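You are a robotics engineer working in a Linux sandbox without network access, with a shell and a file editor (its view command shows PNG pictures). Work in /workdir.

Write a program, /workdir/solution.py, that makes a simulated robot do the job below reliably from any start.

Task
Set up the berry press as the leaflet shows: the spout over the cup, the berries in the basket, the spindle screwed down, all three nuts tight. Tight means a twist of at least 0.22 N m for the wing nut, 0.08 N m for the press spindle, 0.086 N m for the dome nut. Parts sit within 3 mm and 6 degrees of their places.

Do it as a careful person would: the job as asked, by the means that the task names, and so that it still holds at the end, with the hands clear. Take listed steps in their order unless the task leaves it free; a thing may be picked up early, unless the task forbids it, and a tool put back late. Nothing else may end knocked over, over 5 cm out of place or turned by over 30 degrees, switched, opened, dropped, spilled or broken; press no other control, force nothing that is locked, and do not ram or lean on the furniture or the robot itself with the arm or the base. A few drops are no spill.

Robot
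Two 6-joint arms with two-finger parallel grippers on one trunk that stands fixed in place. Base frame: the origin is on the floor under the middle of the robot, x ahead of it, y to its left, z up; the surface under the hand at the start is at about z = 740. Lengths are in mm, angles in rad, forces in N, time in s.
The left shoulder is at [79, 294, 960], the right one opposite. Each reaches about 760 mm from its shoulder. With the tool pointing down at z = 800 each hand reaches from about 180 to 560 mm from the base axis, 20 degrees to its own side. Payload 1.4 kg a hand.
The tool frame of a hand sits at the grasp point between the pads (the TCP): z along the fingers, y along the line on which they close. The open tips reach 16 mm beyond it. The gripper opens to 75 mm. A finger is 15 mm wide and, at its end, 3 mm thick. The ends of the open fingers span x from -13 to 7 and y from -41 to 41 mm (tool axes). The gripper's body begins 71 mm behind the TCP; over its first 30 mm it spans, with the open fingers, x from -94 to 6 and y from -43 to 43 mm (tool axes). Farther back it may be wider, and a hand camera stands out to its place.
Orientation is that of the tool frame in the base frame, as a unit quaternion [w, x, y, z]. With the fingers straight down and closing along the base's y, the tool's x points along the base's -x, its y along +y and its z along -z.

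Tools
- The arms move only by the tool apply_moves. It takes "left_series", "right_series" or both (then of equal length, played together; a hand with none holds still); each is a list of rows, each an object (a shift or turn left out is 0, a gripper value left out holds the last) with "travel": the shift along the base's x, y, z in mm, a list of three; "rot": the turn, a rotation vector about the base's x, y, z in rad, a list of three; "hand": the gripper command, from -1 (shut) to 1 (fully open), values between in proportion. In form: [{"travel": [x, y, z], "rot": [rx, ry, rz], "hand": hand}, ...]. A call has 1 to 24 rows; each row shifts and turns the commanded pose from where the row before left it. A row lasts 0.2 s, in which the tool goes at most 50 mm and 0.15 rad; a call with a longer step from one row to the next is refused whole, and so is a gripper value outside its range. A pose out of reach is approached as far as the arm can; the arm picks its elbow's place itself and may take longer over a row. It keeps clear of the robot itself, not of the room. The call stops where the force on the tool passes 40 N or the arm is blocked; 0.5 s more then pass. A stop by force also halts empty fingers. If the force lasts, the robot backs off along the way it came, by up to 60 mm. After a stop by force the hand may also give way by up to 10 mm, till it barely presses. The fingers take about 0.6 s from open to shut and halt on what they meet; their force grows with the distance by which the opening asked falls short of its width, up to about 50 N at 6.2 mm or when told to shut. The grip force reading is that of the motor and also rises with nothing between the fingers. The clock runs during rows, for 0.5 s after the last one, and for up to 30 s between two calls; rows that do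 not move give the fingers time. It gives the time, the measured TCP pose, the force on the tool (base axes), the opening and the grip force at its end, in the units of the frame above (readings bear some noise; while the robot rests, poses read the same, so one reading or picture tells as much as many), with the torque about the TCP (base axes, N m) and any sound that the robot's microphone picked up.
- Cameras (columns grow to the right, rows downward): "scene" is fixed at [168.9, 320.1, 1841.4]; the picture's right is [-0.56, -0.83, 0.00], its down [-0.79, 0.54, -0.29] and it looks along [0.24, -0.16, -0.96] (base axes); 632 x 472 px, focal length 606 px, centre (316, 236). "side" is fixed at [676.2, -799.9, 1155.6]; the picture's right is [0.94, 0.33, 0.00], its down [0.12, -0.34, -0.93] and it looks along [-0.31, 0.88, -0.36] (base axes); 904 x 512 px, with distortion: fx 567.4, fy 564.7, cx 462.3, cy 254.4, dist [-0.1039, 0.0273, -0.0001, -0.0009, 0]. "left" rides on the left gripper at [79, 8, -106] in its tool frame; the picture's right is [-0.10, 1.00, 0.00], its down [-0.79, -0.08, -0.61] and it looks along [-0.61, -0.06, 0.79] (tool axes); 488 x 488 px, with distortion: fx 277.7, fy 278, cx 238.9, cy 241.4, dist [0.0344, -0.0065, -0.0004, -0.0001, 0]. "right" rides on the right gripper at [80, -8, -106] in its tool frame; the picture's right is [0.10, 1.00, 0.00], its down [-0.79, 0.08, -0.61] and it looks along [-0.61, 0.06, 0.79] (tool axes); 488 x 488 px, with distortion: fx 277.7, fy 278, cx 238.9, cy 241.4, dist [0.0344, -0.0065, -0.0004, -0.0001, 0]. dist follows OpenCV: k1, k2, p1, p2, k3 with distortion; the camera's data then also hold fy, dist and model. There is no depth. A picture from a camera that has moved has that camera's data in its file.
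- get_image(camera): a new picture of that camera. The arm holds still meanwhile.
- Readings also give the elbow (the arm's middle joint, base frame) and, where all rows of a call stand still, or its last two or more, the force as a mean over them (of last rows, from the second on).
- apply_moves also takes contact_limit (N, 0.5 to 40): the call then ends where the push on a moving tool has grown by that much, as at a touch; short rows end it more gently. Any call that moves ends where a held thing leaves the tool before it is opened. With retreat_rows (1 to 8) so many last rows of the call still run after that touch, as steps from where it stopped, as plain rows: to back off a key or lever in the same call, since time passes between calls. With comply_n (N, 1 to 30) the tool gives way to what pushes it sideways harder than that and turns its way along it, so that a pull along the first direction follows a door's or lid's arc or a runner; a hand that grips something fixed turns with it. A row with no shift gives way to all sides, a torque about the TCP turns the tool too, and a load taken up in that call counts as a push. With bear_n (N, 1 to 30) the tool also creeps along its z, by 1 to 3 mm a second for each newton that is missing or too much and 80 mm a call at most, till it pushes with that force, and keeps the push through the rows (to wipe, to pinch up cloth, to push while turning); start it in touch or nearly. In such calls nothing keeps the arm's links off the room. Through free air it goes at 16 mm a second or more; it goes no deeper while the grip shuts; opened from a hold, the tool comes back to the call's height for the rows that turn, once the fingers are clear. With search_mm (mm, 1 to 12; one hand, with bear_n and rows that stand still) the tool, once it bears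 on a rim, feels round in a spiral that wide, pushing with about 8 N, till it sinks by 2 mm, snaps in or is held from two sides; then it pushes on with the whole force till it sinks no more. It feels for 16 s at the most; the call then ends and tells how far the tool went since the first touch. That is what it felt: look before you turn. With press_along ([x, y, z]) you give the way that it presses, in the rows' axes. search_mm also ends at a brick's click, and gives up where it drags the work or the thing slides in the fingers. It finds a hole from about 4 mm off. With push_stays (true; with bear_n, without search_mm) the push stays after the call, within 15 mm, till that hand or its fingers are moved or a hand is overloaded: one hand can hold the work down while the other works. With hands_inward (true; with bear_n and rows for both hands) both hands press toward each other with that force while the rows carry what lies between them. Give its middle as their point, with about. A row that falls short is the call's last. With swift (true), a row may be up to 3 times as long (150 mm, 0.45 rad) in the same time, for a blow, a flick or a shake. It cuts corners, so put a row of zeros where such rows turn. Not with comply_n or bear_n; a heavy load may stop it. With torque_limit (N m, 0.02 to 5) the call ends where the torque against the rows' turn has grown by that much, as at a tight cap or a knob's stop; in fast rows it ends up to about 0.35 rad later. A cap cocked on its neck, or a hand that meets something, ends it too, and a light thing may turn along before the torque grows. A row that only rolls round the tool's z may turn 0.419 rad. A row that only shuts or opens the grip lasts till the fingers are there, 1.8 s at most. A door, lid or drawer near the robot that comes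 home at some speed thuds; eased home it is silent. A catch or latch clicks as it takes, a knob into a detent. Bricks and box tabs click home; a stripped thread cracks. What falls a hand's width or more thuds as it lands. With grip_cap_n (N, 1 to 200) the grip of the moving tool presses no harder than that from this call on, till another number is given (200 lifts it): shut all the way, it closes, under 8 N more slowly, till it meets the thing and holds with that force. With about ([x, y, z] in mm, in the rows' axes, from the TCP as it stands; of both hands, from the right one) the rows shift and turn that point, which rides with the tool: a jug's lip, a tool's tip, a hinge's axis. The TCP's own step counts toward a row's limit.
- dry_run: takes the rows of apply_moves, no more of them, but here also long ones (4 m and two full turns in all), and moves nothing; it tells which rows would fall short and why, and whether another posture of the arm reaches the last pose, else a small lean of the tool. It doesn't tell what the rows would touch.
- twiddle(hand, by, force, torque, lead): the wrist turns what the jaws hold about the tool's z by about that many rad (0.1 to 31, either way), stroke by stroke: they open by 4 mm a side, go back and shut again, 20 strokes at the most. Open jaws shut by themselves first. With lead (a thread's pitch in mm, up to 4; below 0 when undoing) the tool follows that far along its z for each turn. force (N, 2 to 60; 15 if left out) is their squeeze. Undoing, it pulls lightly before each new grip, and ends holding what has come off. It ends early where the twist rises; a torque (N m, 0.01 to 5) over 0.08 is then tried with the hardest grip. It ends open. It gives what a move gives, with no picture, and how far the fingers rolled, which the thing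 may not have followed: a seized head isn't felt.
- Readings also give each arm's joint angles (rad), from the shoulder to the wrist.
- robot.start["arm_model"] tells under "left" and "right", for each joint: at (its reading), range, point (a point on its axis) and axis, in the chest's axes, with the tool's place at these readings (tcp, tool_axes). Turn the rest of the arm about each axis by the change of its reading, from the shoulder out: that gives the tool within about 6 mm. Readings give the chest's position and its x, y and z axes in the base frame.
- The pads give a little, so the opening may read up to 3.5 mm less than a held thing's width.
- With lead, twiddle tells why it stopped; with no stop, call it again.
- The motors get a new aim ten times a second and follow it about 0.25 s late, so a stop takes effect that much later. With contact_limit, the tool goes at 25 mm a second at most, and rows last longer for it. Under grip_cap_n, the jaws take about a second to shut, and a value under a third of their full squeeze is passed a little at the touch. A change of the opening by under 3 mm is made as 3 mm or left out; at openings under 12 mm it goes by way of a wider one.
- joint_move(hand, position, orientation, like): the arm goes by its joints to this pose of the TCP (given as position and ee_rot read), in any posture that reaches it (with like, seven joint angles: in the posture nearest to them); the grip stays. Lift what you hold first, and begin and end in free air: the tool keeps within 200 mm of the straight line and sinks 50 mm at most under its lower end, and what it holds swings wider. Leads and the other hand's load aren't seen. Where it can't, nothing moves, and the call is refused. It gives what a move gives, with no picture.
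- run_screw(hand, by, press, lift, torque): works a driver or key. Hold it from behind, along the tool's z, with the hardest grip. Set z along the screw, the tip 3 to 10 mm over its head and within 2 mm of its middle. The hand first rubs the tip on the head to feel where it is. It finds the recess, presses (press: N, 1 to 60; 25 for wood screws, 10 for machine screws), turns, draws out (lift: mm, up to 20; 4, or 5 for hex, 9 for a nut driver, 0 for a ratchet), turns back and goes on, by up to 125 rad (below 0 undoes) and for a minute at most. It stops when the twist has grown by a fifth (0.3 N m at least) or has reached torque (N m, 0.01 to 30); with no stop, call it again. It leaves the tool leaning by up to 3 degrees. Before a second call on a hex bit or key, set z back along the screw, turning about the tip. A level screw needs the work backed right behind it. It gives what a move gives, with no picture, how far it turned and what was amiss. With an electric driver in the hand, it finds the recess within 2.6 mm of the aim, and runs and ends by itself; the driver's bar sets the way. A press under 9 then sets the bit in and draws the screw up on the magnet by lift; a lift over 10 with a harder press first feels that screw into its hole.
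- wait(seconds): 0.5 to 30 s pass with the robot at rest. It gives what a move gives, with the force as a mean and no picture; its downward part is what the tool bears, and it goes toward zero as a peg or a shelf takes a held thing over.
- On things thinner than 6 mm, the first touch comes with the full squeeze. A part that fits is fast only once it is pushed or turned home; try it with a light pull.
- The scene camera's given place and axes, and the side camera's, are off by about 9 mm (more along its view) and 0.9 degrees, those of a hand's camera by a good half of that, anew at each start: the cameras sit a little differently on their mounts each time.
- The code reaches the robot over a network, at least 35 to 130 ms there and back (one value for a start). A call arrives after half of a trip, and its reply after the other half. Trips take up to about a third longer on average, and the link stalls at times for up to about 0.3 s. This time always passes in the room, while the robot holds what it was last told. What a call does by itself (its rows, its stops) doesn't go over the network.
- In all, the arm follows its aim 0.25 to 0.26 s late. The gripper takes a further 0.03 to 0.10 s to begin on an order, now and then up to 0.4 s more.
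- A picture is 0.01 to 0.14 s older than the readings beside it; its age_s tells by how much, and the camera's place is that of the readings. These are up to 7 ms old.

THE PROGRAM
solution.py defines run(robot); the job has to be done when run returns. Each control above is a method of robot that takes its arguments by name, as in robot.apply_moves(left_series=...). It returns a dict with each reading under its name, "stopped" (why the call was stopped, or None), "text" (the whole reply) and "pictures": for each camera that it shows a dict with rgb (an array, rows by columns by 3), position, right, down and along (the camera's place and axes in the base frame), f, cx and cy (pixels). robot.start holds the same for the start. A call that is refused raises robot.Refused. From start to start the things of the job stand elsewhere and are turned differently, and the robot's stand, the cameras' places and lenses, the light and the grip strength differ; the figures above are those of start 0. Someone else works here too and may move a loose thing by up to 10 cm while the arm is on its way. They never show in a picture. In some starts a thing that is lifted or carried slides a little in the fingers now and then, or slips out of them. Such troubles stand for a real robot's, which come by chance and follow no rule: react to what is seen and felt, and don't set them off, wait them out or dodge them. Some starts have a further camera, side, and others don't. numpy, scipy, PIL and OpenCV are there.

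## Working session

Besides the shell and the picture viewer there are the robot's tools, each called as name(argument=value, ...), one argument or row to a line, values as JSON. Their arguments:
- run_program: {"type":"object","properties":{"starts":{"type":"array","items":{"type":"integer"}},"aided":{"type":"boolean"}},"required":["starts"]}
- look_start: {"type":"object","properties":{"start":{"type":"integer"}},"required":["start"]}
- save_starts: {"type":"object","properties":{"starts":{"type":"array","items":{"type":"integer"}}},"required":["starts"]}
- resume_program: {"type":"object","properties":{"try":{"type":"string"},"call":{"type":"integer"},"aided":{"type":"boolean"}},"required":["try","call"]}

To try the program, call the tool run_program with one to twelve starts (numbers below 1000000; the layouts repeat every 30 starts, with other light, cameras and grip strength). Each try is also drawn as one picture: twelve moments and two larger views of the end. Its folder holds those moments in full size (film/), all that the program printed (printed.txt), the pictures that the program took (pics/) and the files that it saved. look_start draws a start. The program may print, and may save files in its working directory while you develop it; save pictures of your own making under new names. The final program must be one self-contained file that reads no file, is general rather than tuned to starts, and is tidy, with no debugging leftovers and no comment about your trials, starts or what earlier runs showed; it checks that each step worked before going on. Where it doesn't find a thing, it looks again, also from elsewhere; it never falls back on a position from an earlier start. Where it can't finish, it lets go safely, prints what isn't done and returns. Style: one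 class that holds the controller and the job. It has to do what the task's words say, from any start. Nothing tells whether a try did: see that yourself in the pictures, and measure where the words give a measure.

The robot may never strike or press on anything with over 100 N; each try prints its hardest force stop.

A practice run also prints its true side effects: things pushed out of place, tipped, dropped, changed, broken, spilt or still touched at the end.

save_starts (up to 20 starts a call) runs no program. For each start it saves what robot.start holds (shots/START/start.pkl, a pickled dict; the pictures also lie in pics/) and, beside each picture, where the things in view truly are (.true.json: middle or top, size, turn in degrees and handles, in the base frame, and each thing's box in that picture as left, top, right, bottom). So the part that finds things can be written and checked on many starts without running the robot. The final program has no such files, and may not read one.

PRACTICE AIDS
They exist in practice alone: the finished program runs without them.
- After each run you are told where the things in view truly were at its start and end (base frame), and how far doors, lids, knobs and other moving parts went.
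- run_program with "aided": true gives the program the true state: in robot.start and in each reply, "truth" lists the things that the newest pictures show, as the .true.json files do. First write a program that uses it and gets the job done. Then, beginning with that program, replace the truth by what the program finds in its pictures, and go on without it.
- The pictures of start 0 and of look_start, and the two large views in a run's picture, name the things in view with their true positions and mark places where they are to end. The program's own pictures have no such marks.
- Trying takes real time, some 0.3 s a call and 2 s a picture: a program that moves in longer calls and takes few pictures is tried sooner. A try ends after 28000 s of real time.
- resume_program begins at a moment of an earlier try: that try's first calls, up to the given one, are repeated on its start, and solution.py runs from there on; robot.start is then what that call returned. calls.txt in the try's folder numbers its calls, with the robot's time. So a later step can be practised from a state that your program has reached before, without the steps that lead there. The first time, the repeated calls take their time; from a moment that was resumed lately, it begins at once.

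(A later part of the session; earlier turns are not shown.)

```bash
cd /workdir && cat src/p6_plan.py src/p7_handle.py
```

```text
    # ------------------------------------------------------------ keeping clear

    def clearance(self, balls, but=(), extra=()):
        """How far each ball (x, y, z, r) is from the table and from the things on it."""
        points, radii = balls[:, :3], balls[:, 3]
        gaps = np.minimum(points[:, 2] - TABLE - radii, 60)
        for part, T in [(part, self.pose_of(part)) for part in self.standing(but)] + list(extra):
            near = norm(points - T[:3, 3], axis=1) - radii < part.size + 40
            if near.any():
                local = apply(inv(T), points[near])
                gaps[near] = np.min([gaps[near], *[solid.distance(local) - radii[near] for solid in part.solids]], 0)
        return gaps

    def room(self, arm, path, gap, but=(), load=True):
        """For each reading of a path, how far the arm, its hand and its load are from anything."""
        hand = hand_balls(gap)
        if arm.load and load:
            cloud = apply(arm.load_pose, arm.load.cloud)
            hand = np.vstack([hand, np.column_stack([cloud, np.ones(len(cloud))])])
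        balls = []
        for q in path:
            T, links = arm.chain(q + arm.error(q))
            balls.append(np.vstack([moved_balls(T, hand), links]))
        return self.clearance(np.vstack(balls), but).reshape(len(path), -1).min(1)

    @staticmethod
    def raised(arm, T, z):
        """Readings with the tool at height z above T, leant out or drawn back as far as it takes."""
        T = shifted(T, (z - T[2, 3]) * UP)
        outward, aside, _ = rot_z(arm.bearing(T[:3, 3])).T
        choices = sorted(((lean, back) for lean in range(0, 50, 4) for back in range(0, 200, 15)),
                         key=lambda c: 3 * c[0] + c[1])
        poses = np.array([shifted(turned(T, T[:3, 3], -aside * lean * DEG), -back * outward) for lean, back in choices])
        slack = arm.slack(poses)
        return arm.solve(poses[np.argmax(np.minimum(slack, 0.03))])

    def route(self, arm, goal, gap):
        """Corner readings of a clear way to the pose goal: up, across and down again."""
        start, end = arm.tool(), arm.solve(goal)
        hang = 16 if arm.load is None else max(16, *(start[2, 3] - apply(start @ arm.load_pose, arm.load.cloud)[:, 2]))
        low, top = TABLE + 85 + hang, max(start[2, 3], goal[2, 3])
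        near = norm(offset(goal, start)[:3]) < 70
        best = -1e3, None
        for z in [None] * bool(near) + [*np.arange(max(low, top), max(top + 90, TABLE + 250 + hang), 20)]:
            legs = [[] if z is None else [self.raised(arm, T, h) for h in np.arange(z, T[2, 3] + 8, -30)]
                    for T in (start, goal)]
            corners = np.array([arm.q, *legs[0][::-1], *legs[1], end])
            path, way = self.resample(arm, corners, 10, 0.1)
            room = self.room(arm, path, gap)
            wanted = np.minimum(18, np.minimum(0.7 * room[0] + 0.2 * way, 0.7 * room[-1] + 0.2 * (way[-1] - way)) - 1)
            if (room >= wanted).all():
                return corners
            best = max(best, ((room - wanted).min(), corners), key=lambda item: item[0])
        if best[0] < -10:
            raise Trouble("no clear way for the %s arm" % arm.name)
        return best[1]

    @staticmethod
    def resample(arm, corners, mm, rad, ease=False):
        """Readings along the corners, at most so far apart, and the way in mm to each."""
        points = np.array([arm.forward(q)[:3, 3] for q in corners])
        turns = np.abs(np.diff(corners, axis=0)) * (2.2, 2.2, 2, 1.3, 1.3, 1)
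        marks = np.append(0, np.cumsum(np.maximum(norm(np.diff(points, axis=0), axis=1) / mm, turns.max(1) / rad) + 1e-6))
        n = int(marks[-1]) + 1
        ticks = np.arange(n + 1.0)
        if ease:
            ticks = np.unique(np.clip([0.35, *np.arange(1, n - 0.9), n - 0.9, n - 0.4, n - 0.12, n], 0.35, n))
        ticks *= marks[-1] / n
        return np.stack([np.interp(ticks, marks, joint) for joint in corners.T], 1), ticks * mm

    def travel(self, arm, goal, gap=None):
        """Takes the tool to the pose goal on a clear way, and sets the opening once it is under way."""
        corners = self.route(arm, goal, max(gap or 0, arm.gap))
        path = list(self.resample(arm, corners, 42, 0.3, ease=True)[0])
        gaps = [None if i < min(2, len(path) - 1) else gap for i in range(len(path))]
        stopped = self.send(arm, self.commands(arm, path), gaps, swift=True)
        if stopped:
            raise Trouble("the %s arm was stopped: %s" % (arm.name, stopped))
        if arm.calls > 5:
            self.resync(arm)

    def home(self, arm):
        return pose(aim(0, 8 * DEG), (285, 340 * arm.side, 985))

    def make_way(self, arm):
        """Parks the other arm."""
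        other = self.right if arm is self.left else self.left
        if norm(offset(other.tool(), self.home(other))[:3]) > 30:
            self.travel(other, self.home(other))

    # ------------------------------------------------------------ choosing holds

    def hold_costs(self, arm, part, poses, rise):
        """The cost of each hold (grasp, turn) on a part at these poses; infinite where it is out of reach."""
        tools = np.asarray(poses)[..., None, None, :, :] @ part.grasps
        slack = np.minimum(arm.slack(tools), arm.slack(shifted(tools, rise * UP)))
        lowest = (tools[..., 2, :3] @ BODY[:, :3].T + tools[..., 2, 3:] - BODY[:, 3]).min(-1)
        back = tools[..., 2, :3] @ (-34, 0, -18) + tools[..., 2, 3]
        able = (slack > 0.05) & (np.abs(tools[..., 2, 1]) < 0.15) & (lowest > TABLE + 5) & (back > TABLE + 1)
        lean = np.arctan2(-tools[..., 2, 0], -tools[..., 2, 2])
        cost = ((lean - 8 * DEG) / (30 * DEG)) ** 2 + 0.15 / np.maximum(slack, 0.05) + 0.1 * arm.solve(tools)[..., 5] ** 2
        return np.where(able, cost, np.inf)

    def clear_hold(self, arm, part, T, costs, grasp, rise, spare):
        """The cheapest turn of a grasp that touches nothing else, as (cost, tool pose), or None."""
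        best = None
        for turn in np.argsort(costs[grasp]):
            if not np.isfinite(costs[grasp, turn]) or best and costs[grasp, turn] > best[0]:
                break
            tool = T @ part.grasps[grasp, turn]
            balls = np.vstack([moved_balls(tool, hand_balls(part.grip.width + spare)), arm.chain(arm.inverse(tool))[1]])
            balls = np.vstack([balls + (0, 0, z, 0) for z in np.linspace(0, rise, int(rise / 25) + 2)])
            high = balls[:, 2] - balls[:, 3] > tool[2, 3] - 4
            gaps = self.clearance(balls, [part])
            if gaps.min() > -0.5 and gaps[high].min() > 3:
                option = costs[grasp, turn] + 12 / min(gaps[high].min(), 24), tool
                best = option if best is None or option[0] < best[0] else best
        return best

    def clear_holds(self, arm, part, poses, rise, spare):
        """For each grasp its least cost at any of the poses, and the (part's pose, tool's pose) of that."""
        costs = self.hold_costs(arm, part, poses, rise)
        least, holds = np.full(len(part.grasps), np.inf), {}
        for grasp in range(len(least)):
            for i in np.argsort(costs[:, grasp].min(1)):
                if costs[i, grasp].min() < least[grasp]:
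                    option = self.clear_hold(arm, part, poses[i], costs[i], grasp, rise, spare)
                    if option and option[0] < least[grasp]:
                        least[grasp], holds[grasp] = option[0], (poses[i], option[1])
        return least, holds

    def free_spots(self, part, keep_out=()):
        """Poses at which a part may be put down on the table, and a cost for each."""
        turns = part.grip.turns if part.rest[2, 2] > 0.9 else 1
        yaws = np.arange(0, 2 * PI / turns - 1e-6, 30 * DEG)
        grid = np.array([(x, y) for x in range(200, 640, 30) for y in range(-480, 481, 30)], float)
        taken = [other.footprint(self.pose_of(other)) for other in self.standing([part])] + list(keep_out)
        poses, costs = [], []
        for yaw in yaws:
            corners = part.footprint(pose(rot_z(yaw)) @ part.rest)
            ring = np.vstack([corners[::len(corners) // 12 + 1], np.linspace(corners[0], corners[len(corners) // 2], 7)])
            points = grid[:, None] + ring
            free = np.min([outside(outline, points).min(1) for outline in taken], 0)
            for i in np.flatnonzero((free > 18) & (outside(self.area, points).max(1) < -5)):
                poses.append(flat(*grid[i], yaw) @ part.rest)
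                costs.append(60 / min(free[i], 70) + norm(grid[i] - part.spot[:2]) / 400)
        some = np.argsort(costs)[::len(costs) * len(part.grasps[0]) * len(part.grasps) // 150000 + 1]
        return np.array(poses)[some], np.array(costs)[some]

    def plan_carry(self, part, ends, keep_out=()):
        """The first leg of the cheapest way to an end: arm, grasp, part's pose, tool's pose, whether it's the last.

        ends gives for each arm the cost and the hold of each grasp at the end of the way.
        """
        lift, spare = part.lift(), part.grip.spare
        takes = {arm: self.clear_holds(arm, part, [self.pose_of(part)], lift, spare) for arm in self.arms}
        legs = [(takes[arm][0][grasp] + ends[arm][0][grasp], arm, grasp, None)
                for arm in self.arms for grasp in takes[arm][1] if grasp in ends[arm][1]]
        if not legs or min(leg[0] for leg in legs) > RELAY_COST:
            spots, spot_costs = self.free_spots(part, keep_out)
            costs = {arm: self.hold_costs(arm, part, spots, lift) for arm in self.arms}
            holds = np.array([costs[arm].min(2) for arm in self.arms])
            onward = np.array([ends[arm][0] for arm in self.arms])[:, None]
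            for _ in range(3):
                rest = (holds + onward).min((0, 2)) + spot_costs + RELAY_COST
                onward = np.minimum(onward, (holds + rest[:, None]).min(1, keepdims=True))
            totals = np.array([takes[arm][0] for arm in self.arms])[:, None] + holds + rest[:, None]
            for i, spot, grasp in zip(*np.unravel_index(np.argsort(totals, None)[:150], totals.shape)):
                if np.isfinite(totals[i, spot, grasp]):
                    legs.append((totals[i, spot, grasp], self.arms[i], grasp, spot))
        for _, arm, grasp, spot in sorted(legs, key=lambda leg: leg[0]):
            take = inv(self.pose_of(part)) @ takes[arm][1][grasp][1]
            if spot is None:
                return arm, take, *ends[arm][1][grasp], True
            option = self.clear_hold(arm, part, spots[spot], costs[arm][spot], grasp, lift, spare)
            if option:
                return arm, take, spots[spot], option[1], False
        raise Trouble("no hand can carry the " + part.name)

    # ------------------------------------------------------------ taking and putting down

    def take(self, arm, part, grasp):
        """Takes a part from the table; grasp is the tool's pose in the part's frame."""
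        grip, lift = part.grip, part.lift() * UP
        self.make_way(arm)
        for _ in range(3):
            self.travel(arm, shifted(self.pose_of(part) @ grasp, lift), min(grip.width + grip.spare, 75))
            self.unsettle(part, 10, 0.15)
            T = self.sight(arm, self.look(arm), part, 0.2 if part.kind == 'berries' else 0.35)
            if T is None:
                raise Trouble("the %s is not where it was" % part.name)
            miss = offset(shifted(T @ grasp, lift), arm.tool())
            if norm(miss[:2]) < 12 and norm(miss[3:]) < 0.2:
                break
        path = self.straight(arm, arm.tool(), shifted(T @ grasp, 0.6 * lift), 15)
        self.follow(arm, path + self.straight(arm, shifted(T @ grasp, 0.6 * lift), T @ grasp, 9))
        print("   at grasp", show(offset(arm.tool(), T @ grasp)))
        self.fingers(arm, 0, grip.force)
        print("   gap", arm.gap, show(offset(arm.tool(), T @ grasp)), self.force(arm))
        if not grip.width - 5 < arm.gap < grip.width + 4 or arm.gap < 0.8:
            self.fingers(arm, min(grip.width + grip.spare, 75))
            self.slide(arm, shifted(arm.tool(), lift))
            raise Trouble("the fingers missed the " + part.name)
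        held = inv(arm.tool()) @ T
        arm.load, arm.load_pose, part.spot = part, shifted(held, (0, -(held @ grasp)[1, 3], 0)), None
        self.slide(arm, shifted(arm.tool(), 0.5 * lift))

    def feel_load(self, arm, view):
        """Finds from a picture how the load sits between the fingers."""
        part, tool = arm.load, arm.tool()
        across = unit(tool[:3, 1] * (1, 1, 0))
        axes = np.transpose([np.cross(across, UP), across, UP])
        turn = 0.02 if part.grip.turns < 24 else 0.001
        T, share = self.refit(view, part, tool @ arm.load_pose, (2, 0.7, 1.2), 0.02, turn, axes)
        arm.load_pose = inv(tool) @ T
        return share

    def let_go(self, arm, spare, rise):
        """Opens the fingers and lifts the hand off. Returns the pose at which the part was left."""
        part, T = arm.load, self.pose_of(arm.load)
        arm.load = None
        self.fingers(arm, min(part.grip.width + spare, 75))
        self.slide(arm, shifted(arm.tool(), rise * UP))
        return T

    def put_down(self, arm, T, tool):
        """Sets the load on the table at the pose T, with the tool at about this pose."""
        part = arm.load
        self.travel(arm, shifted(tool, 18 * UP))
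        self.feel_load(arm, self.look(arm))
        now = self.pose_of(part)
        spot = np.array([*T[:2, 3], yaw_of(now @ inv(part.rest))])
        spot[:2] = (T @ inv(part.rest))[:2, 3]
        goal = flat(*spot) @ part.rest @ inv(arm.load_pose)
        self.slide(arm, shifted(goal, -4 * UP), 6)
        print("   put", show(offset(arm.tool(), goal)), self.force(arm))
        left = self.let_go(arm, part.grip.spare, part.lift()) @ inv(part.rest)
        part.spot = np.array([*left[:2, 3], yaw_of(left)])
        self.unsettle(part, 5, 0.1)

    # ------------------------------------------------------------ fitting

    def seat_for(self, part):
        """Where in the frame a part is to end, and how far above that it first meets what takes it."""
        below, p, entry = SEATS[part.name]
        return pose(p=np.add(p, self.parts[below].seat[:3, 3] if below else 0)), entry

    def fetch(self, part):
        """Takes a part, by way of the table where need be, and returns the arm and the part's goal in the frame."""
        seat, entry = self.seat_for(part)
        low = entry - {"berries": 24, "wing": 3, "spindle": 3, "dome": 3}.get(part.kind, entry)
        free = part.kind in ("wing", "handle")
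        for _ in range(5):
            frame = self.pose_of(self.frame)
            yaws = np.arange(0, 2 * PI / part.grip.turns - 1e-6, 15 * DEG) if free else [0]
            poses = [frame @ seat @ pose(rot_z(yaw), low * UP) for yaw in yaws]
            ends = {arm: self.clear_holds(arm, part, poses, entry - low + 15, 9) for arm in self.arms}
            arm, grasp, T, tool, last = self.plan_carry(part, ends)
            print("PLAN", part.name, arm.name, "last" if last else T[:3, 3], "lean %.0f" % (np.arctan2(-tool[2, 0], -tool[2, 2]) / DEG), arm.solve(tool), self.robot.t)
            try:
                self.take(arm, part, grasp)
            except Trouble as trouble:
                print(trouble)
                self.find_again(part)
                continue
            if last:
                return arm, shifted(inv(frame) @ tool @ inv(grasp), -low * UP), entry
            self.put_down(arm, T, tool)
        raise Trouble("the %s could not be brought to the frame" % part.name)

    def look_at_press(self, arm, *names):
        """Finds the frame in a new picture, and these parts on it. Returns the view and the frame's pose."""
        view = self.look(arm)
        frame = self.sight(arm, view, self.frame, 0.25)
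        frame = self.pose_of(self.frame) if frame is None else frame
        for part in (self.parts[name] for name in names if name):
            T, share = self.refit(view, part, frame @ part.seat, (1.2, 1.2, 0.5), 0.005, 0.01 if part.grip.turns < 24 else 0.001)
            if share > 0.3:
                part.seat[:2, 3] = (inv(frame) @ T)[:2, 3]
        return view, frame

    def line_up(self, arm, goal, height):
        """Hovers with the load this high over its seat, turned like goal. Returns the tool's pose for the seat."""
        part = arm.load
        tool = self.pose_of(self.frame) @ goal @ inv(arm.load_pose)
        self.travel(arm, shifted(tool, height * UP))
        for _ in range(3):
            view, frame = self.look_at_press(arm, SEATS[part.name][0])
            self.feel_load(arm, view)
            tool = frame @ pose(goal[:3, :3], self.seat_for(part)[0][:3, 3]) @ inv(arm.load_pose)
            miss = offset(shifted(tool, height * UP), arm.tool())
            print("   line up", show(miss))
            if norm(miss[:2]) < 4 and norm(miss[3:]) < 0.035 and abs(miss[2]) < 6:
                break
            self.follow(arm, [arm.solve(shifted(tool, (height + h) * UP)) for h in (7, 4, 1.5, 0)])
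        return tool

    def peck(self, arm, rim, depth=5):
        """Comes straight down from a little above the pose rim, and bears lightly on what is there."""
        now = arm.tool()
        if now[2, 3] < rim[2, 3] + 3:
            self.follow(arm, [arm.solve(shifted(now, (rim[2, 3] - now[2, 3] + h) * UP)) for h in (3, 9)])
            self.resync(arm)
        self.follow(arm, [arm.solve(shifted(rim, h * UP)) for h in (11, 7, 4, 1.5, -0.5, -0.6 * depth, -depth)])

    def wiggle(self, arm, radius, force, rock):
        """Presses the load down while it circles and rocks a little."""
        T, centre, path = arm.tool(), self.pose_of(arm.load)[:3, 3], []
        for k in range(1, 18):
            u = min(k / 8, (17 - k) / 3, 1) * rot_z(k * 2 * PI / 6.5)[:, 0]
            path.append(arm.solve(shifted(turned(T, centre, rock * u), radius * u)))
        self.follow(arm, path, force=-force * UP)

    def work_in(self, arm, tool, entry, enough):
        """Feels the load into what takes it, till it has sunk far enough below the rim."""
        for radius, k in [(0, 0), *((2.5, k) for k in (0, 2, 4, 1, 3, 5)), *((4.5, k / 2) for k in range(12))]:
            self.peck(arm, shifted(tool, entry * UP + radius * rot_z(k * PI / 3)[:, 0]))
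            x = offset(arm.tool(), tool)
            self.wiggle(arm, 3, 3, 1.5 * DEG)
            print("   work in", radius, k, show(x)[:3], show(offset(arm.tool(), tool)), "entry", entry, self.force(arm))
            if arm.tool()[2, 3] < tool[2, 3] + entry - enough:
                return
        raise Trouble("the %s does not go in" % arm.load.name)

    def sink(self, arm, tool, low):
        """Lowers the load till it is this high over its seat or goes no farther. Returns its height."""
        for _ in range(4):
            before = arm.tool()[2, 3] - tool[2, 3]
            if before < low + 0.5:
                break
            self.slide(arm, shifted(arm.tool(), (low - before - 3) * UP), 6)
            x = offset(arm.tool(), tool)
            if arm.tool()[2, 3] - tool[2, 3] > low + 0.5:
                self.wiggle(arm, 1.5, 3, 1.5 * DEG)
            print("   sink", show(x)[:3], show(offset(arm.tool(), tool)), self.force(arm))
            if arm.tool()[2, 3] - tool[2, 3] > before - 1:
                break
        return arm.tool()[2, 3] - tool[2, 3]
```

```bash
cd /workdir && cat src/p8_screw.py dev/hooks.py dev/t_a.py dev/t_b.py dev/build.py tmp/dry.py dev/ovs.py dev/t_drag2.py tmp/lay.py
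```

```text
    # ------------------------------------------------------------ screwing

    def twist(self, arm):
        return self.reply[arm.name + "_moment"][2]

    @staticmethod
    def arc(arm, T, centre, start, end, drop=0.0, step=0.14):
        """Readings that turn the pose T about the upright through centre, from one angle to another."""
        n = int(abs(end - start) / step) + 1
        return [arm.solve(shifted(turned(T, centre, (start + (end - start) * k) * UP), -drop * k * UP))
                for k in np.arange(1, n + 1) / n]

    def swing(self, arm, part, T, centre):
        """The longest run of angles, as (low, high), through which the hand at T can turn about centre."""
        angles = np.arange(-240, 241, 5) * DEG + wrap(arm.bearing(centre) - yaw_of(T) - PI)
        angles = angles[24:-24]
        tools = np.array([turned(T, centre, a * UP) for a in angles])
        able = np.minimum(arm.slack(tools), arm.slack(shifted(tools, 10 * UP))) > 0.035
        if able.any():
            able[able] = self.room(arm, arm.solve(tools[able]), part.grip.width + 20, [part], False) > 0
        runs = [run for run in np.split(np.arange(len(able)), np.flatnonzero(np.diff(able)) + 1) if able[run[0]]]
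        return tuple(angles[max(runs, key=len)[[0, -1]]]) if runs else (0, 0)

    def screwing_hold(self, part, T, arms):
        """The arm and the hold that turn a part at T farthest in a stroke, and the angles of that stroke."""
        options = []
        for arm in arms:
            for lean in np.array([15, 10, 20, 5, 26, 0, 33]) * DEG:
                tool = T @ pinch(part.grip.places[0][0] + UP, 0, lean, part.grip.depth - 1.5)
                low, high = self.swing(arm, part, tool, T[:3, 3])
                options.append((min(high - low, 205 * DEG) - abs(lean - 15 * DEG), arm, tool, low, high))
        return max(options, key=lambda option: option[0])[1:]

    def tighten(self, arm, part, T, centre, start, end, push):
        """Turns the gripped part from one angle toward another. Returns the angle reached, and whether it's tight."""
        thread, angle = THREADS[part.kind], start
        wanted = 1.4 * thread.tight + 0.16
        while angle > end + 0.03:
            path = self.arc(arm, T, centre, angle, end)[:24]
            stopped = self.send(arm, self.commands(arm, path, -push * UP), torque_limit=0.05 + 0.5 * thread.tight)
            angle = (start + end) / 2 + wrap(yaw_of(arm.tool()) - yaw_of(T) - (start + end) / 2)
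            print("   stroke %.0f %.0f" % (angle / DEG, end / DEG), self.twist(arm), stopped and stopped[:70], self.pose_of(self.frame)[2, 3], arm.tool()[2, 3] - T[2, 3])
            if not stopped and self.twist(arm) < 0.17:
                return end, False
            for step in range(14):
                self.send(arm, self.commands(arm, self.arc(arm, T, centre, angle, angle - 0.05, 0, 0.03), -push * UP))
                angle -= 0.05
                print("      step", self.twist(arm))
                if self.twist(arm) > wanted:
                    return angle, True
                if angle < end - 0.1 or step > 1 and self.twist(arm) < 0.13:
                    break
        return angle, False

    def screw_down(self, part, height, arms):
        """Turns a part that sits on its thread, stroke by stroke, till it is tight."""
        thread, grip = THREADS[part.kind], part.grip
        place = self.pose_of(part)
        arm, hold, low, high = self.screwing_hold(part, place, arms)
        print("SCREW", part.name, arm.name, "lean %.0f" % (lean_of(hold) / DEG - 180), low / DEG, high / DEG)
        centre, wide, angle = place[:3, 3], {"wing": 50}.get(part.kind, grip.width + 14), None
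        if part.kind == "wing":
            low = (low + high - PI) / 2
        self.make_way(arm)
        sunk = yaw = 0.0
        for stroke in range(int((height + 6) / thread.pitch * 2 * PI / min(high - low, PI)) + 4):
            start = high - (high - yaw) % PI if part.kind == "wing" else high
            T = shifted(hold, -min(sunk, height) * UP)
            if angle is None:
                self.travel(arm, shifted(turned(T, centre, start * UP), 14 * UP), wide)
                back = []
            else:
                back = self.arc(arm, shifted(T, 3 * UP), centre, angle, start, 0, 0.14)
            self.land(arm, turned(T, centre, start * UP), back)
            self.fingers(arm, 0)
            print("   regrip", arm.gap, self.robot.t)
            end = low if start > low + 0.3 else max(start - 0.3, low - 0.3)
            angle, tight = self.tighten(arm, part, T, centre, start, end, 2 * (stroke < 2))
            sunk += (start - angle) / (2 * PI) * thread.pitch
            yaw = angle
            self.fingers(arm, wide)
            if arm.calls > 8:
                self.resync(arm)
            if tight:
                part.seat = shifted(part.seat @ pose(rot_z(yaw)), -min(sunk, height) * UP)
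                self.slide(arm, shifted(arm.tool(), 35 * UP))
                return
        raise Trouble("the %s does not get tight" % part.name)

    def pull_test(self, arm):
        """Whether the load stays put under a light pull."""
        T = arm.tool()
        self.follow(arm, [arm.q] * 3, force=7 * UP)
        rise = arm.tool()[2, 3] - T[2, 3]
        self.follow(arm, [arm.solve(T)] * 3)
        print("   pull", rise)
        return rise < 4.5

import sys, pickle, time, os
np.set_printoptions(precision=2, suppress=True, linewidth=200)
sys.stdout = open('out.txt', 'w', buffering=1)
NAMES = {'berry press frame': 'frame', 'enamel juice cup': 'cup', 'spouted juice pan': 'pan', 'grooved drain disc': 'disc',
         'perforated press basket': 'basket', 'muslin berry parcel': 'berries', 'pressing plate': 'plate', 'press yoke': 'yoke',
         'cross handle': 'handle', 'wing nut': 'wing', 'press spindle': 'spindle', 'dome nut': 'dome', 'spindle holder': 'holder', 'leaflet': 'leaflet'}
def truth_spots(things):
    out = {}
    for t in things:
        k = NAMES.get(t['name'], t['name']); c = np.array(t['centre']); R = rot_z(t['yaw'] * DEG)
        if k == 'wing': k = 'wing 2' if 'wing 1' in out else 'wing 1'
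        p = c + R @ [0, {'frame': 34, 'pan': 16}.get(k, 0), 0]
        out[k] = np.array([p[0], p[1], t['yaw'] * DEG])
    return out
class Counting:
    def __init__(s, robot): s.r = robot; s.n = 0; s.start = robot.start; s.Refused = robot.Refused; s.log = []; s.truth = robot.start.get('truth'); s.t = 0
    def __getattr__(s, k):
        f = getattr(s.r, k)
        def g(**kw):
            r = f(**kw); s.n += 1
            if 'truth' in r and r['truth']: s.truth = r['truth']
            s.t = r.get('time_s', s.t)
            if r.get('stopped'): print('   !! call', s.n, k, 'stopped:', r['stopped'])
            snd = [l for l in r.get('text', '').split('\n') if 'sound' in l or 'heard' in l]
            if snd: print('   !! call', s.n, snd)
            return r
        return g
def overlay(view, items, name, sc=2):
    im = cv2.resize(view.rgb[:, :, ::-1], None, fx=sc, fy=sc, interpolation=cv2.INTER_CUBIC)
    for px, col in zip(items, [(0, 255, 0), (255, 255, 0), (255, 0, 255), (0, 255, 255)] * 5):
        for u, v in px:
            cv2.circle(im, (int(((u + .5) * sc - .5) * 16), int(((v + .5) * sc - .5) * 16)), 9, col, -1, cv2.LINE_AA, 4)
    os.makedirs('ov', exist_ok=True); cv2.imwrite('ov/%s.jpg' % name, im, [1, 88])
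def show(x): return np.r_[x[:3], np.array(x[3:]) / DEG].round(2)
def _note(j, view, part, T, others, share, x, chi):
    if not hasattr(view, 'tag'): view.tag = '%04d' % j.robot.n; view.items = []
    view.items.append(view.samples(part.solids, T, others)[1]); overlay(view, view.items, view.tag)
    print('   see', view.tag, part.name, 'share %.2f chi %.1f' % (share, chi), show(x))
    os.makedirs('fits', exist_ok=True)
    with open('fits/%s.pkl' % view.tag, 'ab') as f:
        pickle.dump(dict(part=part.name, T=T, cam=view.T, share=share, tools=[(a.name, a.tool(), a.gap, a.load and a.load.name) for a in j.arms],
                         others={p.name: j.pose_of(p) for p in j.parts.values()}, seated=[p.name for p in j.parts.values() if p.seat is not None]), f)
BerryPress.note = _note
def save_state(j, name, **extra):
    d = {k: v for k, v in vars(j).items() if k not in ('robot', 'reply', 'parts', 'arms', 'left', 'right', 'frame')}
    parts = {k: {a: v for a, v in vars(p).items() if a not in ('solids', 'grip', 'cloud', 'grasps', 'size', 'points')} for k, p in j.parts.items()}
    class P(pickle.Pickler):
        def persistent_id(s, o): return o.name if isinstance(o, (Arm, Part)) else None
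    os.makedirs('ck', exist_ok=True)
    with open('ck/%s.pkl' % name, 'wb') as f: P(f).dump((d, [dict(vars(a)) for a in j.arms], parts, extra, j.robot.n))
    print('CHECKPOINT', name, 'call', j.robot.n, 't', j.robot.t)
def load_state(j, run, name):
    import glob
    class U(pickle.Unpickler):
        def persistent_load(s, k): return j.left if k == 'left' else j.right if k == 'right' else j.parts[k]
    d, arms, parts, extra, n = U(open(sorted(glob.glob('/workdir/runs/%s*/ck/%s.pkl' % (run, name)))[0], 'rb')).load()
    vars(j).update(d); j.robot.n = n
    for a, v in zip(j.arms, arms): vars(a).update(v)
    for k, v in parts.items(): vars(j.parts[k]).update(v)
    return extra
def true_of(j, *names, cam='scene'):
    j.robot.get_image(camera=cam)
    for t in j.robot.truth:
        if NAMES.get(t['name']) in names: print('   TRUE', {k: v for k, v in t.items() if k not in ('box', 'size')})
def aided_start(j):
    things = list(j.robot.start['truth'])
    for k, s in truth_spots(things).items():
        p = j.parts[k]; p.spot = s + np.r_[np.random.normal(0, 4, 2), 0]; j.unsettle(p, 8, 0.04 if k == 'frame' else 0.1)
    j.area = np.vstack([p.footprint(j.pose_of(p)) for p in j.standing()])
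    for arm in j.arms:
        pics = [(j.robot.start['pictures'][arm.name], 75)]; m = arm.mount
        j.fingers(arm, 30); pics.append((j.robot.get_image(camera=arm.name)['pictures'][arm.name], 30)); j.fingers(arm, 75)
        print('mount', j.fit_mount(arm, pics), show(offset(arm.mount, m)))
def _find_again(j, part):
    for a in j.arms: j.travel(a, j.home(a))
    j.robot.get_image(camera='scene')
    c = [s for k, s in truth_spots(j.robot.truth).items() if k.split()[0] == part.kind]
    if c: part.spot = min(c, key=lambda s: norm(s[:2] - part.spot[:2])); print('   MOVED', part.name, part.spot)
    j.unsettle(part, 8, 0.1)
if not hasattr(BerryPress, 'find_again'): BerryPress.find_again = _find_again
def calibrate(j):
    F = j.frame
    for arm in j.arms:
        j.make_way(arm); p = j.pose_of(F)[:3, 3]; b = arm.bearing(p)
        for r, t, h in ((60, 15, 0), (90, 15, 45), (90, 15, -45)):
            d = min(arm.distance(p) - r, 390)
            T = pose(aim(b + h * DEG, t * DEG), arm.base + d * rot_z(b)[:, 0] + 15 * UP)
            if arm.slack(T) < 0.02: print('no reach'); continue
            j.travel(arm, T); j.sight(arm, j.look(arm), F)
        print(arm.errors / DEG, F.spot)
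def run(robot):
    robot = Counting(robot); j = BerryPress(robot); aided_start(j); F = j.frame
    calibrate(j)
    save_state(j, 'cal')
    for name in ORDER[:8]:
        part = j.parts[name]
        arm, goal, entry = j.fetch(part)
        tool = j.line_up(arm, goal, entry + 11)
        save_state(j, name, goal=goal, entry=entry, tool=tool, arm=arm)
        if name == 'wing 1': break
        j.work_in(arm, tool, entry, {'cup': 0.5}.get(name, 4))
        j.sink(arm, tool, entry - 24 if name == 'berries' else 0)
        j.let_go(arm, 9, 45); part.seat = pose(goal[:3, :3], j.seat_for(part)[0][:3, 3]); goal = part.seat
        view, frame = j.look_at_press(arm)
        T, share = j.refit(view, part, frame @ goal, (1.5, 1.5, 2), 0.015, 0.02 if part.grip.turns < 24 else 0.001)
        print('   SEAT', show(offset(inv(frame) @ T, goal))); true_of(j, name, cam=arm.name)
        save_state(j, name + '_done')
def engage(j, arm, part, goal, entry, tool, test=False):
    j.work_in(arm, tool, entry, 2.8)
    T = arm.tool(); c = j.pose_of(part)[:3, 3]; low, high = j.swing(arm, part, T, c); print('swing', low / DEG, high / DEG, 'h', offset(T, tool)[2])
    a = 0
    for b in ([-0.25, -0.5, -1.0, -1.5] if test else [low]):
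        j.follow(arm, j.arc(arm, T, c, a, b), force=-2 * UP); a = b; ok = j.pull_test(arm)
        if not ok and test: j.wiggle(arm, 2, 3, 0.02)
    h = offset(arm.tool(), tool)[2]; P = inv(j.pose_of(j.frame)) @ j.pose_of(part)
    seat = j.seat_for(part)[0]; th = THREADS[part.kind]; h0 = th.start + a / 2 / PI * th.pitch; print('height', h, h0)
    part.seat = pose(rot_z(yaw_of(P)), seat[:3, 3] + h0 * UP)
    j.let_go(arm, 30, 30)
    return h0
def run(robot):
    robot = Counting(robot); j = BerryPress(robot); e = load_state(j, '019_start3', 'wing 1')
    arm, goal, entry, tool = e['arm'], e['goal'], e['entry'], e['tool']; j.resync(arm); part = arm.load; part.grip = GRIPS['wing']
    for name in ('wing 1', 'wing 2'):
        part = j.parts[name]
        if name == 'wing 2':
            arm, goal, entry = j.fetch(part); tool = j.line_up(arm, goal, entry + 11)
        h = engage(j, arm, part, goal, entry, tool, name == 'wing 1')
        j.screw_down(part, h, j.arms); true_of(j, 'wing', cam=arm.name)
        save_state(j, name + '_done')
import glob,sys
src=''.join(open(f).read() for f in sorted(glob.glob('/workdir/src/p*.py')))
open('/workdir/dev/core.py','w').write(src)
if len(sys.argv)>1 and sys.argv[1]=='final':
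    open('/workdir/solution.py','w').write(src)
elif len(sys.argv)>1:
    open('/workdir/solution.py','w').write(src+'\n'+open('/workdir/dev/hooks.py').read()+'\n'+open(sys.argv[1]).read())
import sys,pickle,time; sys.path.insert(0,'/workdir/dev'); sys.path.insert(0,'/workdir/tmp')
import os; os.makedirs('/workdir/tmp/w',exist_ok=True); os.chdir('/workdir/tmp/w')
out=sys.stdout
exec(open('/workdir/dev/core.py').read()); exec(open('/workdir/dev/hooks.py').read()); sys.stdout=out
from lay import truth
class Fake:
    def __init__(s,st): s.start=pickle.load(open('/workdir/shots/%d/start.pkl'%st,'rb')); s.n=0; s.t=0
def world(st):
    j=BerryPress(Fake(st))
    for k,s in truth_spots(truth(st)).items(): j.parts[k].spot=s
    j.area=np.vstack([p.footprint(j.pose_of(p)) for p in j.standing()])
    return j
import sys,cv2,numpy as np,glob
# usage: ovs.py run tags... [crop=y0,y1,x0,x1] [cols=n] [sc=]
a=sys.argv[1:]; o=dict(x.split('=') for x in a if '=' in x); a=[x for x in a if '=' not in x]
run=glob.glob('/workdir/runs/%s*'%a[0])[0]; crop=eval(o.get('crop','0,976,0,976')); cols=int(o.get('cols',2)); sc=float(o.get('sc',1))
ims=[]
for t in a[1:]:
    if t[0]=='r':
        im=cv2.imread(sorted(glob.glob(run+'/pics/%03d_*.png'%int(t[1:])))[0]); im=cv2.resize(im,None,fx=2,fy=2,interpolation=cv2.INTER_CUBIC)
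    else: im=cv2.imread(run+'/ov/%04d.jpg'%int(t))
    im=cv2.resize(im[crop[0]:crop[1],crop[2]:crop[3]],None,fx=sc,fy=sc,interpolation=cv2.INTER_AREA if sc<1 else cv2.INTER_CUBIC)
    cv2.putText(im,t,(5,20),0,0.7,(255,255,255),2); ims.append(im)
while len(ims)%cols: ims.append(np.zeros_like(ims[0]))
cv2.imwrite('/workdir/tmp/a.jpg',np.vstack([np.hstack(ims[i:i+cols]) for i in range(0,len(ims),cols)]),[1,88])
def run(robot):
    robot = Counting(robot); j = BerryPress(robot)
    G = load_state(j, '/workdir/runs/010_start4/state.pkl')['G']; arm = j.left
    def rep(tag):
        q = robot.get_image(camera='scene'); t = [t for t in q['truth'] if 'frame' in t['name']][0]
        print(tag, 'F', j.force(arm), j.reply['left_moment'], 'dev', show(offset(arm.true_pose(), goal)), 'lead', ((arm.inverse(arm.command) - arm.q) * 1000).round(), t['centre'], t['yaw'], t['tilt'], j.reply['stopped'])
    u = unit(np.array([-1, 0.1, 0.])); goal = G = arm.true_pose()
    F = 10 * UP
    def go(goal, F, n=3):
        q = arm.solve(goal); qc = q + arm.push(q, F); q0 = arm.inverse(arm.command)
        return j.send(arm, [arm.forward(q0 + (qc - q0) * (i + 1) / n) for i in range(n)])
    go(goal, F); rep('lift')
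    for i in range(16):
        s = min((arm.true_pose() - G)[:3, 3] @ u + 15, 140)
        goal = shifted(G, s * u)
        if go(goal, F): break
        miss = offset(goal, arm.true_pose())[:3] * (1, 1, 0)
        rep(str(F.round(1)))
        F = F + 0.3 * miss
        if s == 140 and norm(miss) < 4: break
    goal = arm.true_pose(); go(goal, 0 * F); goal = arm.true_pose(); go(goal, 0 * F); rep('rest')
    j.fingers(arm, 45); b = rot_z(arm.bearing(goal[:3, 3]))[:, 0]; j.slide(arm, shifted(arm.true_pose(), -50 * b + 50 * UP)); rep('off')
import pickle, json, numpy as np, glob, cv2
def truth(st):
    th={}
    for f in sorted(glob.glob(f'/workdir/shots/{st}/pics/*.true.json')):
        for t in json.load(open(f))['things']:
            th[(t['name'],tuple(t['centre']))]=t
    return list(th.values())
if __name__=='__main__':
  ims=[]
  for st in range(30):
    im=np.full((230,380,3),255,np.uint8)
    P=lambda x,y:(int(190-y*0.23),int(215-x*0.23))
    for sy in (300,-300):
        cv2.circle(im,P(60,sy),3,(0,0,0),-1)
        cv2.circle(im,P(60,sy),int(0.23*560),(200,200,200),1)
    for t in truth(st):
        c=t['centre'];s=t['size'];a=np.radians(t['yaw'])
        if 'press spindle' in t['name']: s=[74,26]
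        R=np.array([[np.cos(a),-np.sin(a)],[np.sin(a),np.cos(a)]])
        pts=np.array([P(*(R@np.array([i*s[0]/2,j*s[1]/2])+c[:2])) for i,j in((1,1),(1,-1),(-1,-1),(-1,1))])
        cv2.polylines(im,[pts],True,(0,0,200) if 'frame' in t['name'] else (100,100,100))
        ab={'berry press frame':'F','cross handle':'H','dome nut':'dn','enamel juice cup':'cup','grooved drain disc':'dis','leaflet':'L','muslin berry parcel':'ber','perforated press basket':'bas','press spindle':'sp','press yoke':'Y','pressing plate':'pl','spindle holder':'hol','spouted juice pan':'pan','wing nut':'w'}.get(t['name'],t['name'])
        cv2.putText(im,ab,P(*c[:2]),0,0.35,(200,0,0),1)
        if ab=='F': cv2.line(im,P(*c[:2]),P(*(R@np.array([0,-100])+c[:2])),(0,0,200))
    cv2.putText(im,str(st),(5,20),0,0.6,(0,0,0),2)
    cv2.rectangle(im,(0,0),(379,229),(0,0,0))
    ims.append(im)
  cv2.imwrite('/workdir/tmp/lay.png',np.vstack([np.hstack(ims[i*5:i*5+5]) for i in range(6)]))
```

View /workdir/tmp/lay.png

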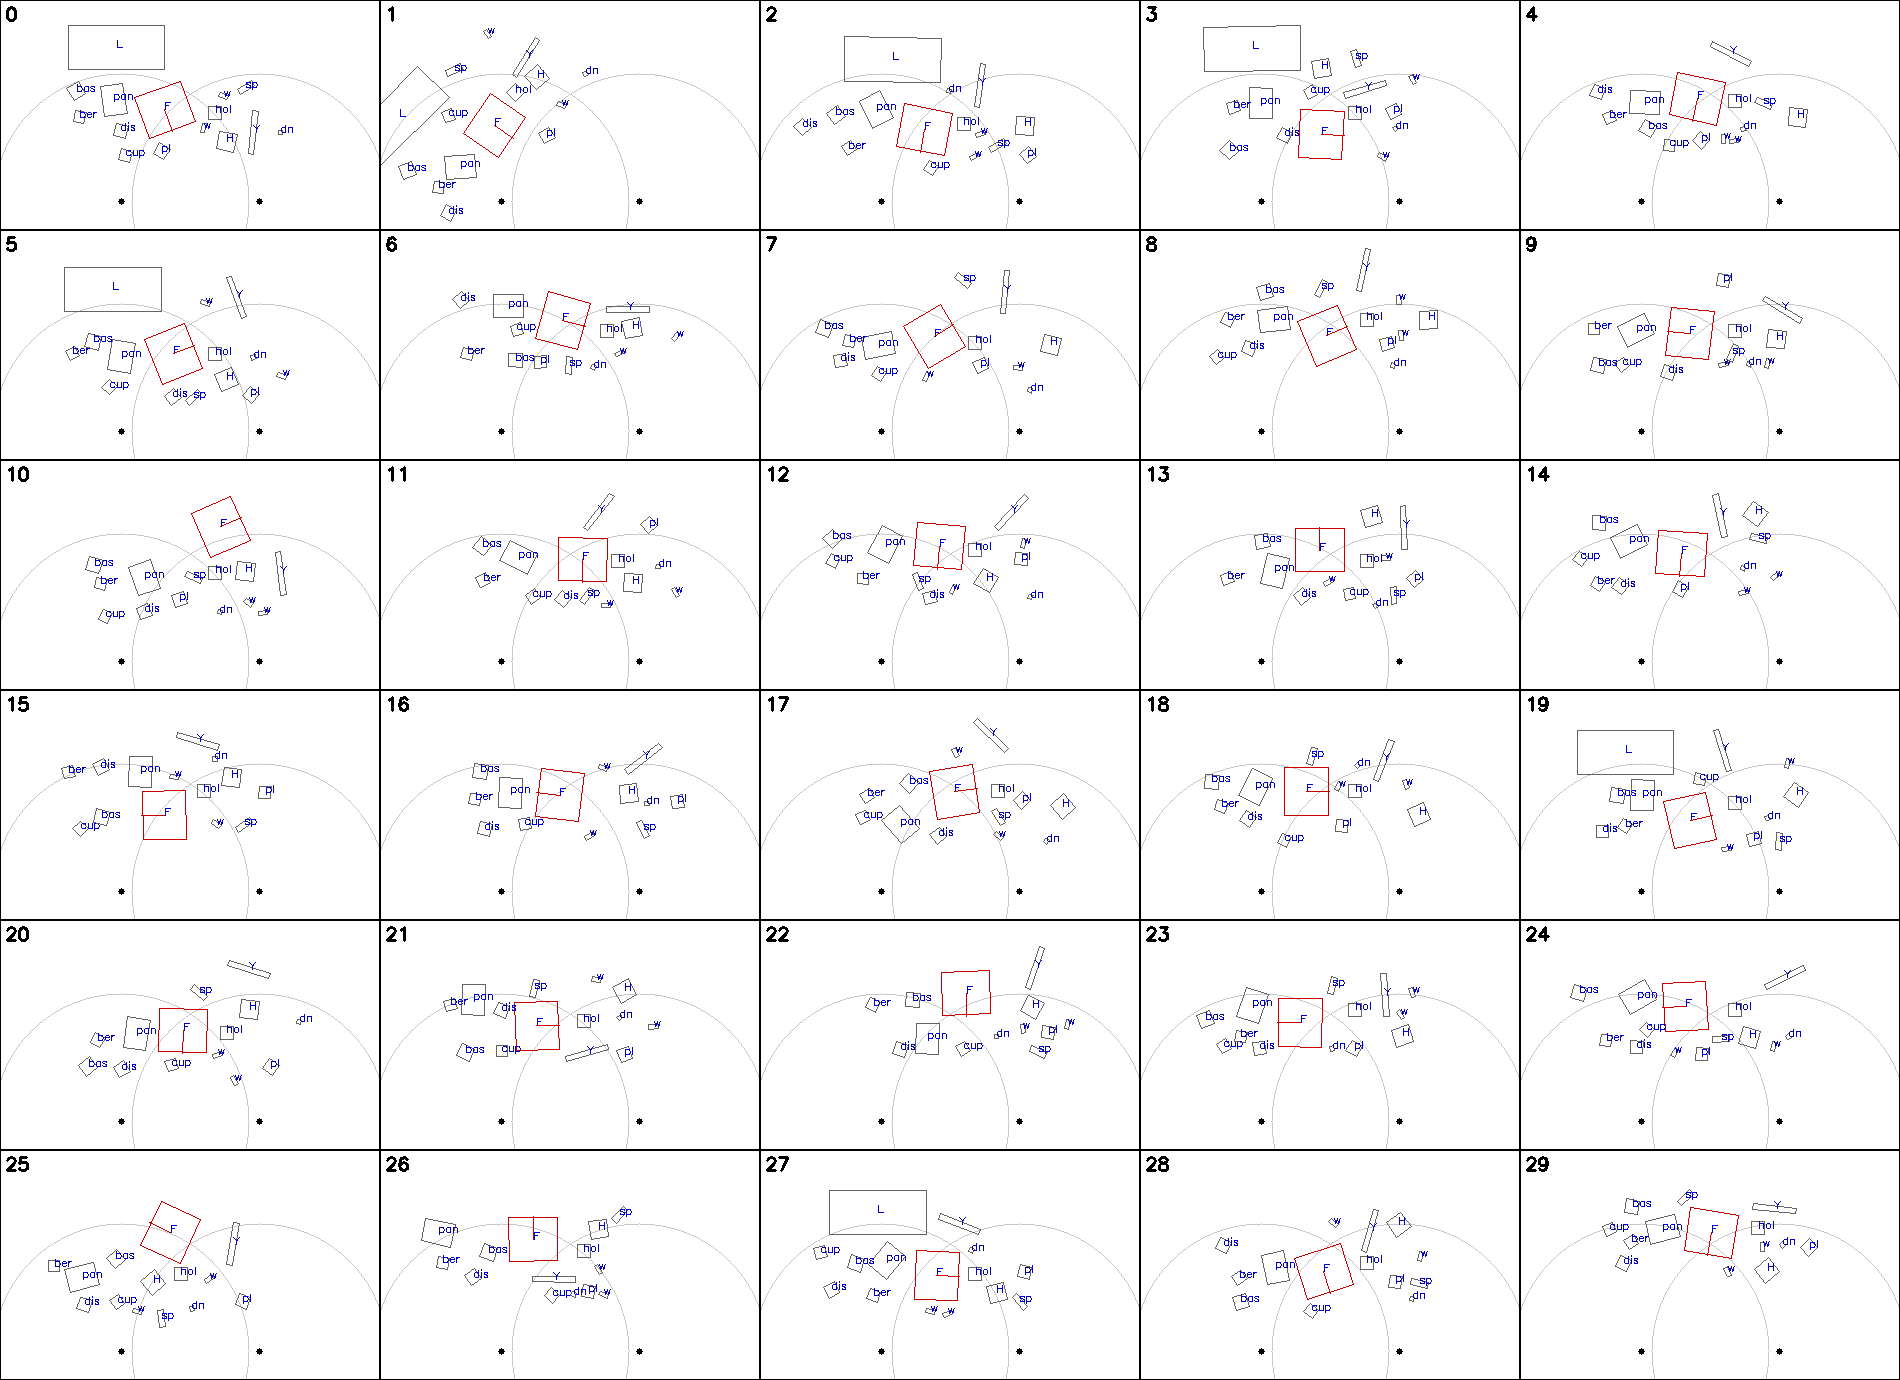

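View /workdir/start0/pics/000_scene.png

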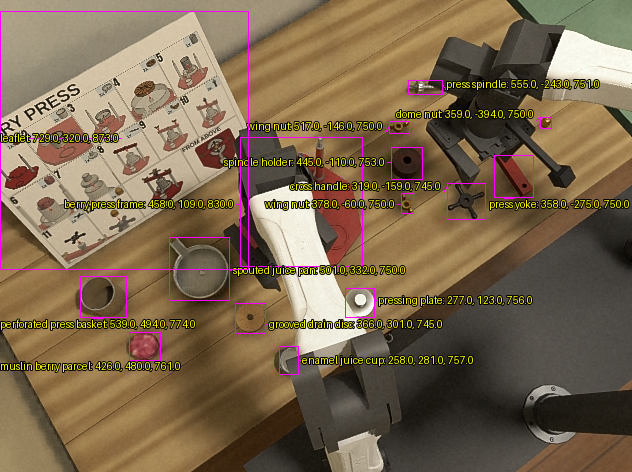

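```bash
cd /workdir && tail -30 runs/025_start3/out.txt; tail -5 runs/025_start3/calls.txt | cut -c1-400; ls runs/025_start3 runs/025_start3/film
```

```text
PLAN wing 2 left last lean 25 [ 0.58  0.38  1.56  0.75  1.61 -0.01] 487.1
   see 0253 wing 2 share 0.66 chi 0.6 [-5.97 -4.33 -0.19  0.01  0.07  0.81]
   at grasp [  1.83   1.12 113.79  -5.96  -2.51  -0.26]
   gap 40.8 [  5.14  -1.06 219.06 -12.18  -5.13  -0.08] [-0.1  2.3  0.2]
the fingers missed the wing 2
   MOVED wing 2 [ 252.   -229.     -2.09]
PLAN wing 2 left last lean 25 [ 0.58  0.38  1.56  0.75  1.61 -0.01] 504.1
   see 0264 wing 2 share 0.69 chi 0.8 [-2.11 -8.48 -0.15  0.01  0.01  0.93]
   at grasp [ -0.07   2.15 115.86  -4.52  -1.91  -0.51]
   gap 40.8 [  1.27   2.15 187.63  -8.34  -3.62  -0.5 ] [-0.7  1.6  0.3]
the fingers missed the wing 2
   MOVED wing 2 [ 252.   -229.     -2.09]
PLAN wing 2 left last lean 25 [ 0.58  0.38  1.56  0.75  1.61 -0.01] 523.0
   see 0275 wing 2 share 0.70 chi 0.8 [-1.66 -9.12  0.03 -0.01  0.02 -0.09]
   at grasp [ -0.65   5.85 116.56  -3.99  -1.35   0.07]
   gap 40.8 [  0.76   6.01 182.53  -7.46  -2.94   0.13] [-0.7  1.8 -0.4]
the fingers missed the wing 2
   MOVED wing 2 [ 252.   -229.     -2.09]
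PLAN wing 2 left last lean 25 [ 0.58  0.38  1.56  0.75  1.61 -0.01] 543.0
   see 0287 wing 2 share 0.69 chi 0.7 [-0.63 -8.4   0.04 -0.01 -0.    0.53]
   at grasp [ -1.1    3.55 108.57  -4.07  -1.52  -0.25]
   gap 40.8 [  0.07   3.28 187.23  -8.23  -3.39  -0.22] [-0.6  1.5 -0.2]
the fingers missed the wing 2
   MOVED wing 2 [ 252.   -229.     -2.09]
PLAN wing 2 left last lean 25 [ 0.58  0.38  1.56  0.75  1.61 -0.01] 563.0
   see 0299 wing 2 share 0.67 chi 0.5 [ 0.88 -7.08  0.37 -0.08 -0.01  0.57]
   at grasp [ -2.86   4.39 111.19  -4.12  -1.58  -0.35]
   gap 40.8 [ -1.     6.11 200.77  -8.66  -3.65  -0.09] [-0.1  2.3  0.4]
the fingers missed the wing 2
   MOVED wing 2 [ 252.   -229.     -2.09]
303 575.2 s apply_moves
304 580.1 s apply_moves
305 580.9 s joint_move
306 582.3 s apply_moves
307 582.3 s get_image
runs/025_start3:
calls.txt
ck
film
film.png
fits
out.txt
ov
pics
printed.txt
solution.py

runs/025_start3/film:
00_248s.png
01_275s.png
02_293s.png
03_328s.png
04_368s.png
05_391s.png
06_442s.png
07_467s.png
08_504s.png
09_543s.png
10_563s.png
11_582s.png
```

View /workdir/runs/025_start3/film/09_543s.png

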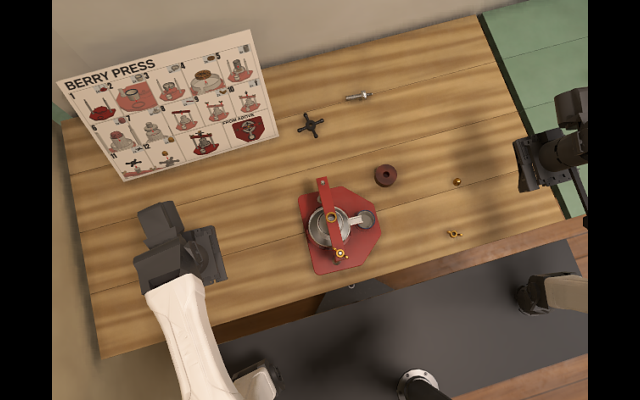

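```bash
cd /workdir && sed -n 248,266p runs/025_start3/calls.txt; cat runs/025_start3/printed.txt | tail -20; python3 -c "
import pickle; s=pickle.load(open('shots/3/start.pkl','rb')); print(s.keys()); print(s['text'][:3000]); print(s['arm_model']['left'])"
```

```text
248 484.8 s apply_moves
249 485.5 s joint_move
250 487.1 s apply_moves
251 487.2 s get_image
252 490.9 s apply_moves
253 490.9 s get_image
254 493.1 s apply_moves
255 494.3 s apply_moves
256 495.0 s apply_moves
257 496.8 s apply_moves
258 501.9 s apply_moves
259 502.7 s joint_move
260 504.1 s apply_moves
261 504.1 s get_image
262 509.7 s apply_moves
263 510.7 s apply_moves
264 510.7 s get_image
265 512.1 s apply_moves
266 513.0 s apply_moves
Traceback (most recent call last):
  File "solution.py", line 1394, in run
    arm, goal, entry = j.fetch(part); tool = j.line_up(arm, goal, entry + 11)
                       ~~~~~~~^^^^^^
  File "solution.py", line 1125, in fetch
    raise Trouble("the %s could not be brought to the frame" % part.name)
<run_path>.Trouble: the wing 2 could not be brought to the frame
dict_keys(['stopped', 'text', 'time_s', 'left_position', 'left_ee_rot', 'left_contact_force', 'left_moment', 'left_finger_gap', 'left_grasp_force', 'left_joint angles', 'left_elbow', 'right_position', 'right_ee_rot', 'right_contact_force', 'right_moment', 'right_finger_gap', 'right_grasp_force', 'right_joint angles', 'right_elbow', 'chest position', 'chest axes', 'pictures', 'arm_model'])
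time_s: 0.0
left_position: [295.0, 409.7, 972.0]
left_ee_rot: [-0.004, -0.002, 1.0, 0.006]
left_contact_force: [0.6, -0.5, 0.2]
left_moment: [-0.02, 0.02, 0.04]
left_finger_gap: 75.0
left_grasp_force: 0.0
left_joint angles: [-0.367, 0.108, 0.0, 1.744, 1.293, 1.585, -0.363]
left_elbow: [104.9, 317.2, 1221.8]
right_position: [309.9, -243.1, 973.8]
right_ee_rot: [0.002, -0.001, 1.0, 0.004]
right_contact_force: [0.2, -0.7, -0.8]
right_moment: [-0.02, -0.04, 0.0]
right_finger_gap: 75.0
right_grasp_force: 0.0
right_joint angles: [0.187, 0.099, 0.0, 1.745, 1.292, 1.564, 0.185]
right_elbow: [105.2, -290.9, 1223.0]
chest position: [-0.1, 0.1, 960.1]
chest axes: [[1.0, -0.0002, 0.0], [0.0002, 1.0, 0.0], [0.0, 0.0, 1.0]]
{'at': [-0.36722, 0.10821, 0.0, 1.74393, 1.29259, 1.58528, -0.3632], 'range': [[-2.58309, 3.01942], [-1.53589, 2.05949], [0.0, 0.0], [0.03491, 3.05433], [-1.53589, 1.53589], [0.03491, 3.10669], [-2.05949, 2.05949]], 'point': [[60.0, 300.0, -40.9], [78.7, 307.2, 0.0], [78.7, 307.2, 0.0], [105.3, 317.4, 262.5], [340.5, 407.9, 252.1], [377.2, 422.0, 178.0], [340.0, 408.2, 142.8]], 'axis': [[0.0, 0.0, -1.0], [-0.359, 0.9334, 0.0], [0.0, 0.0, 0.0], [-0.359, 0.9334, 0.0], [-0.359, 0.9334, 0.0], [0.9334, 0.359, -0.0031], [0.008, -0.0124, 0.9999]], 'slides': [False, False, False, False, False, False, False], 'tcp': [295.0, 409.7, 12.1], 'tool_axes': [[-1.0, -0.004, 0.008], [-0.0039, 0.9999, 0.0125], [-0.008, 0.0124, -0.9999]]}
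```

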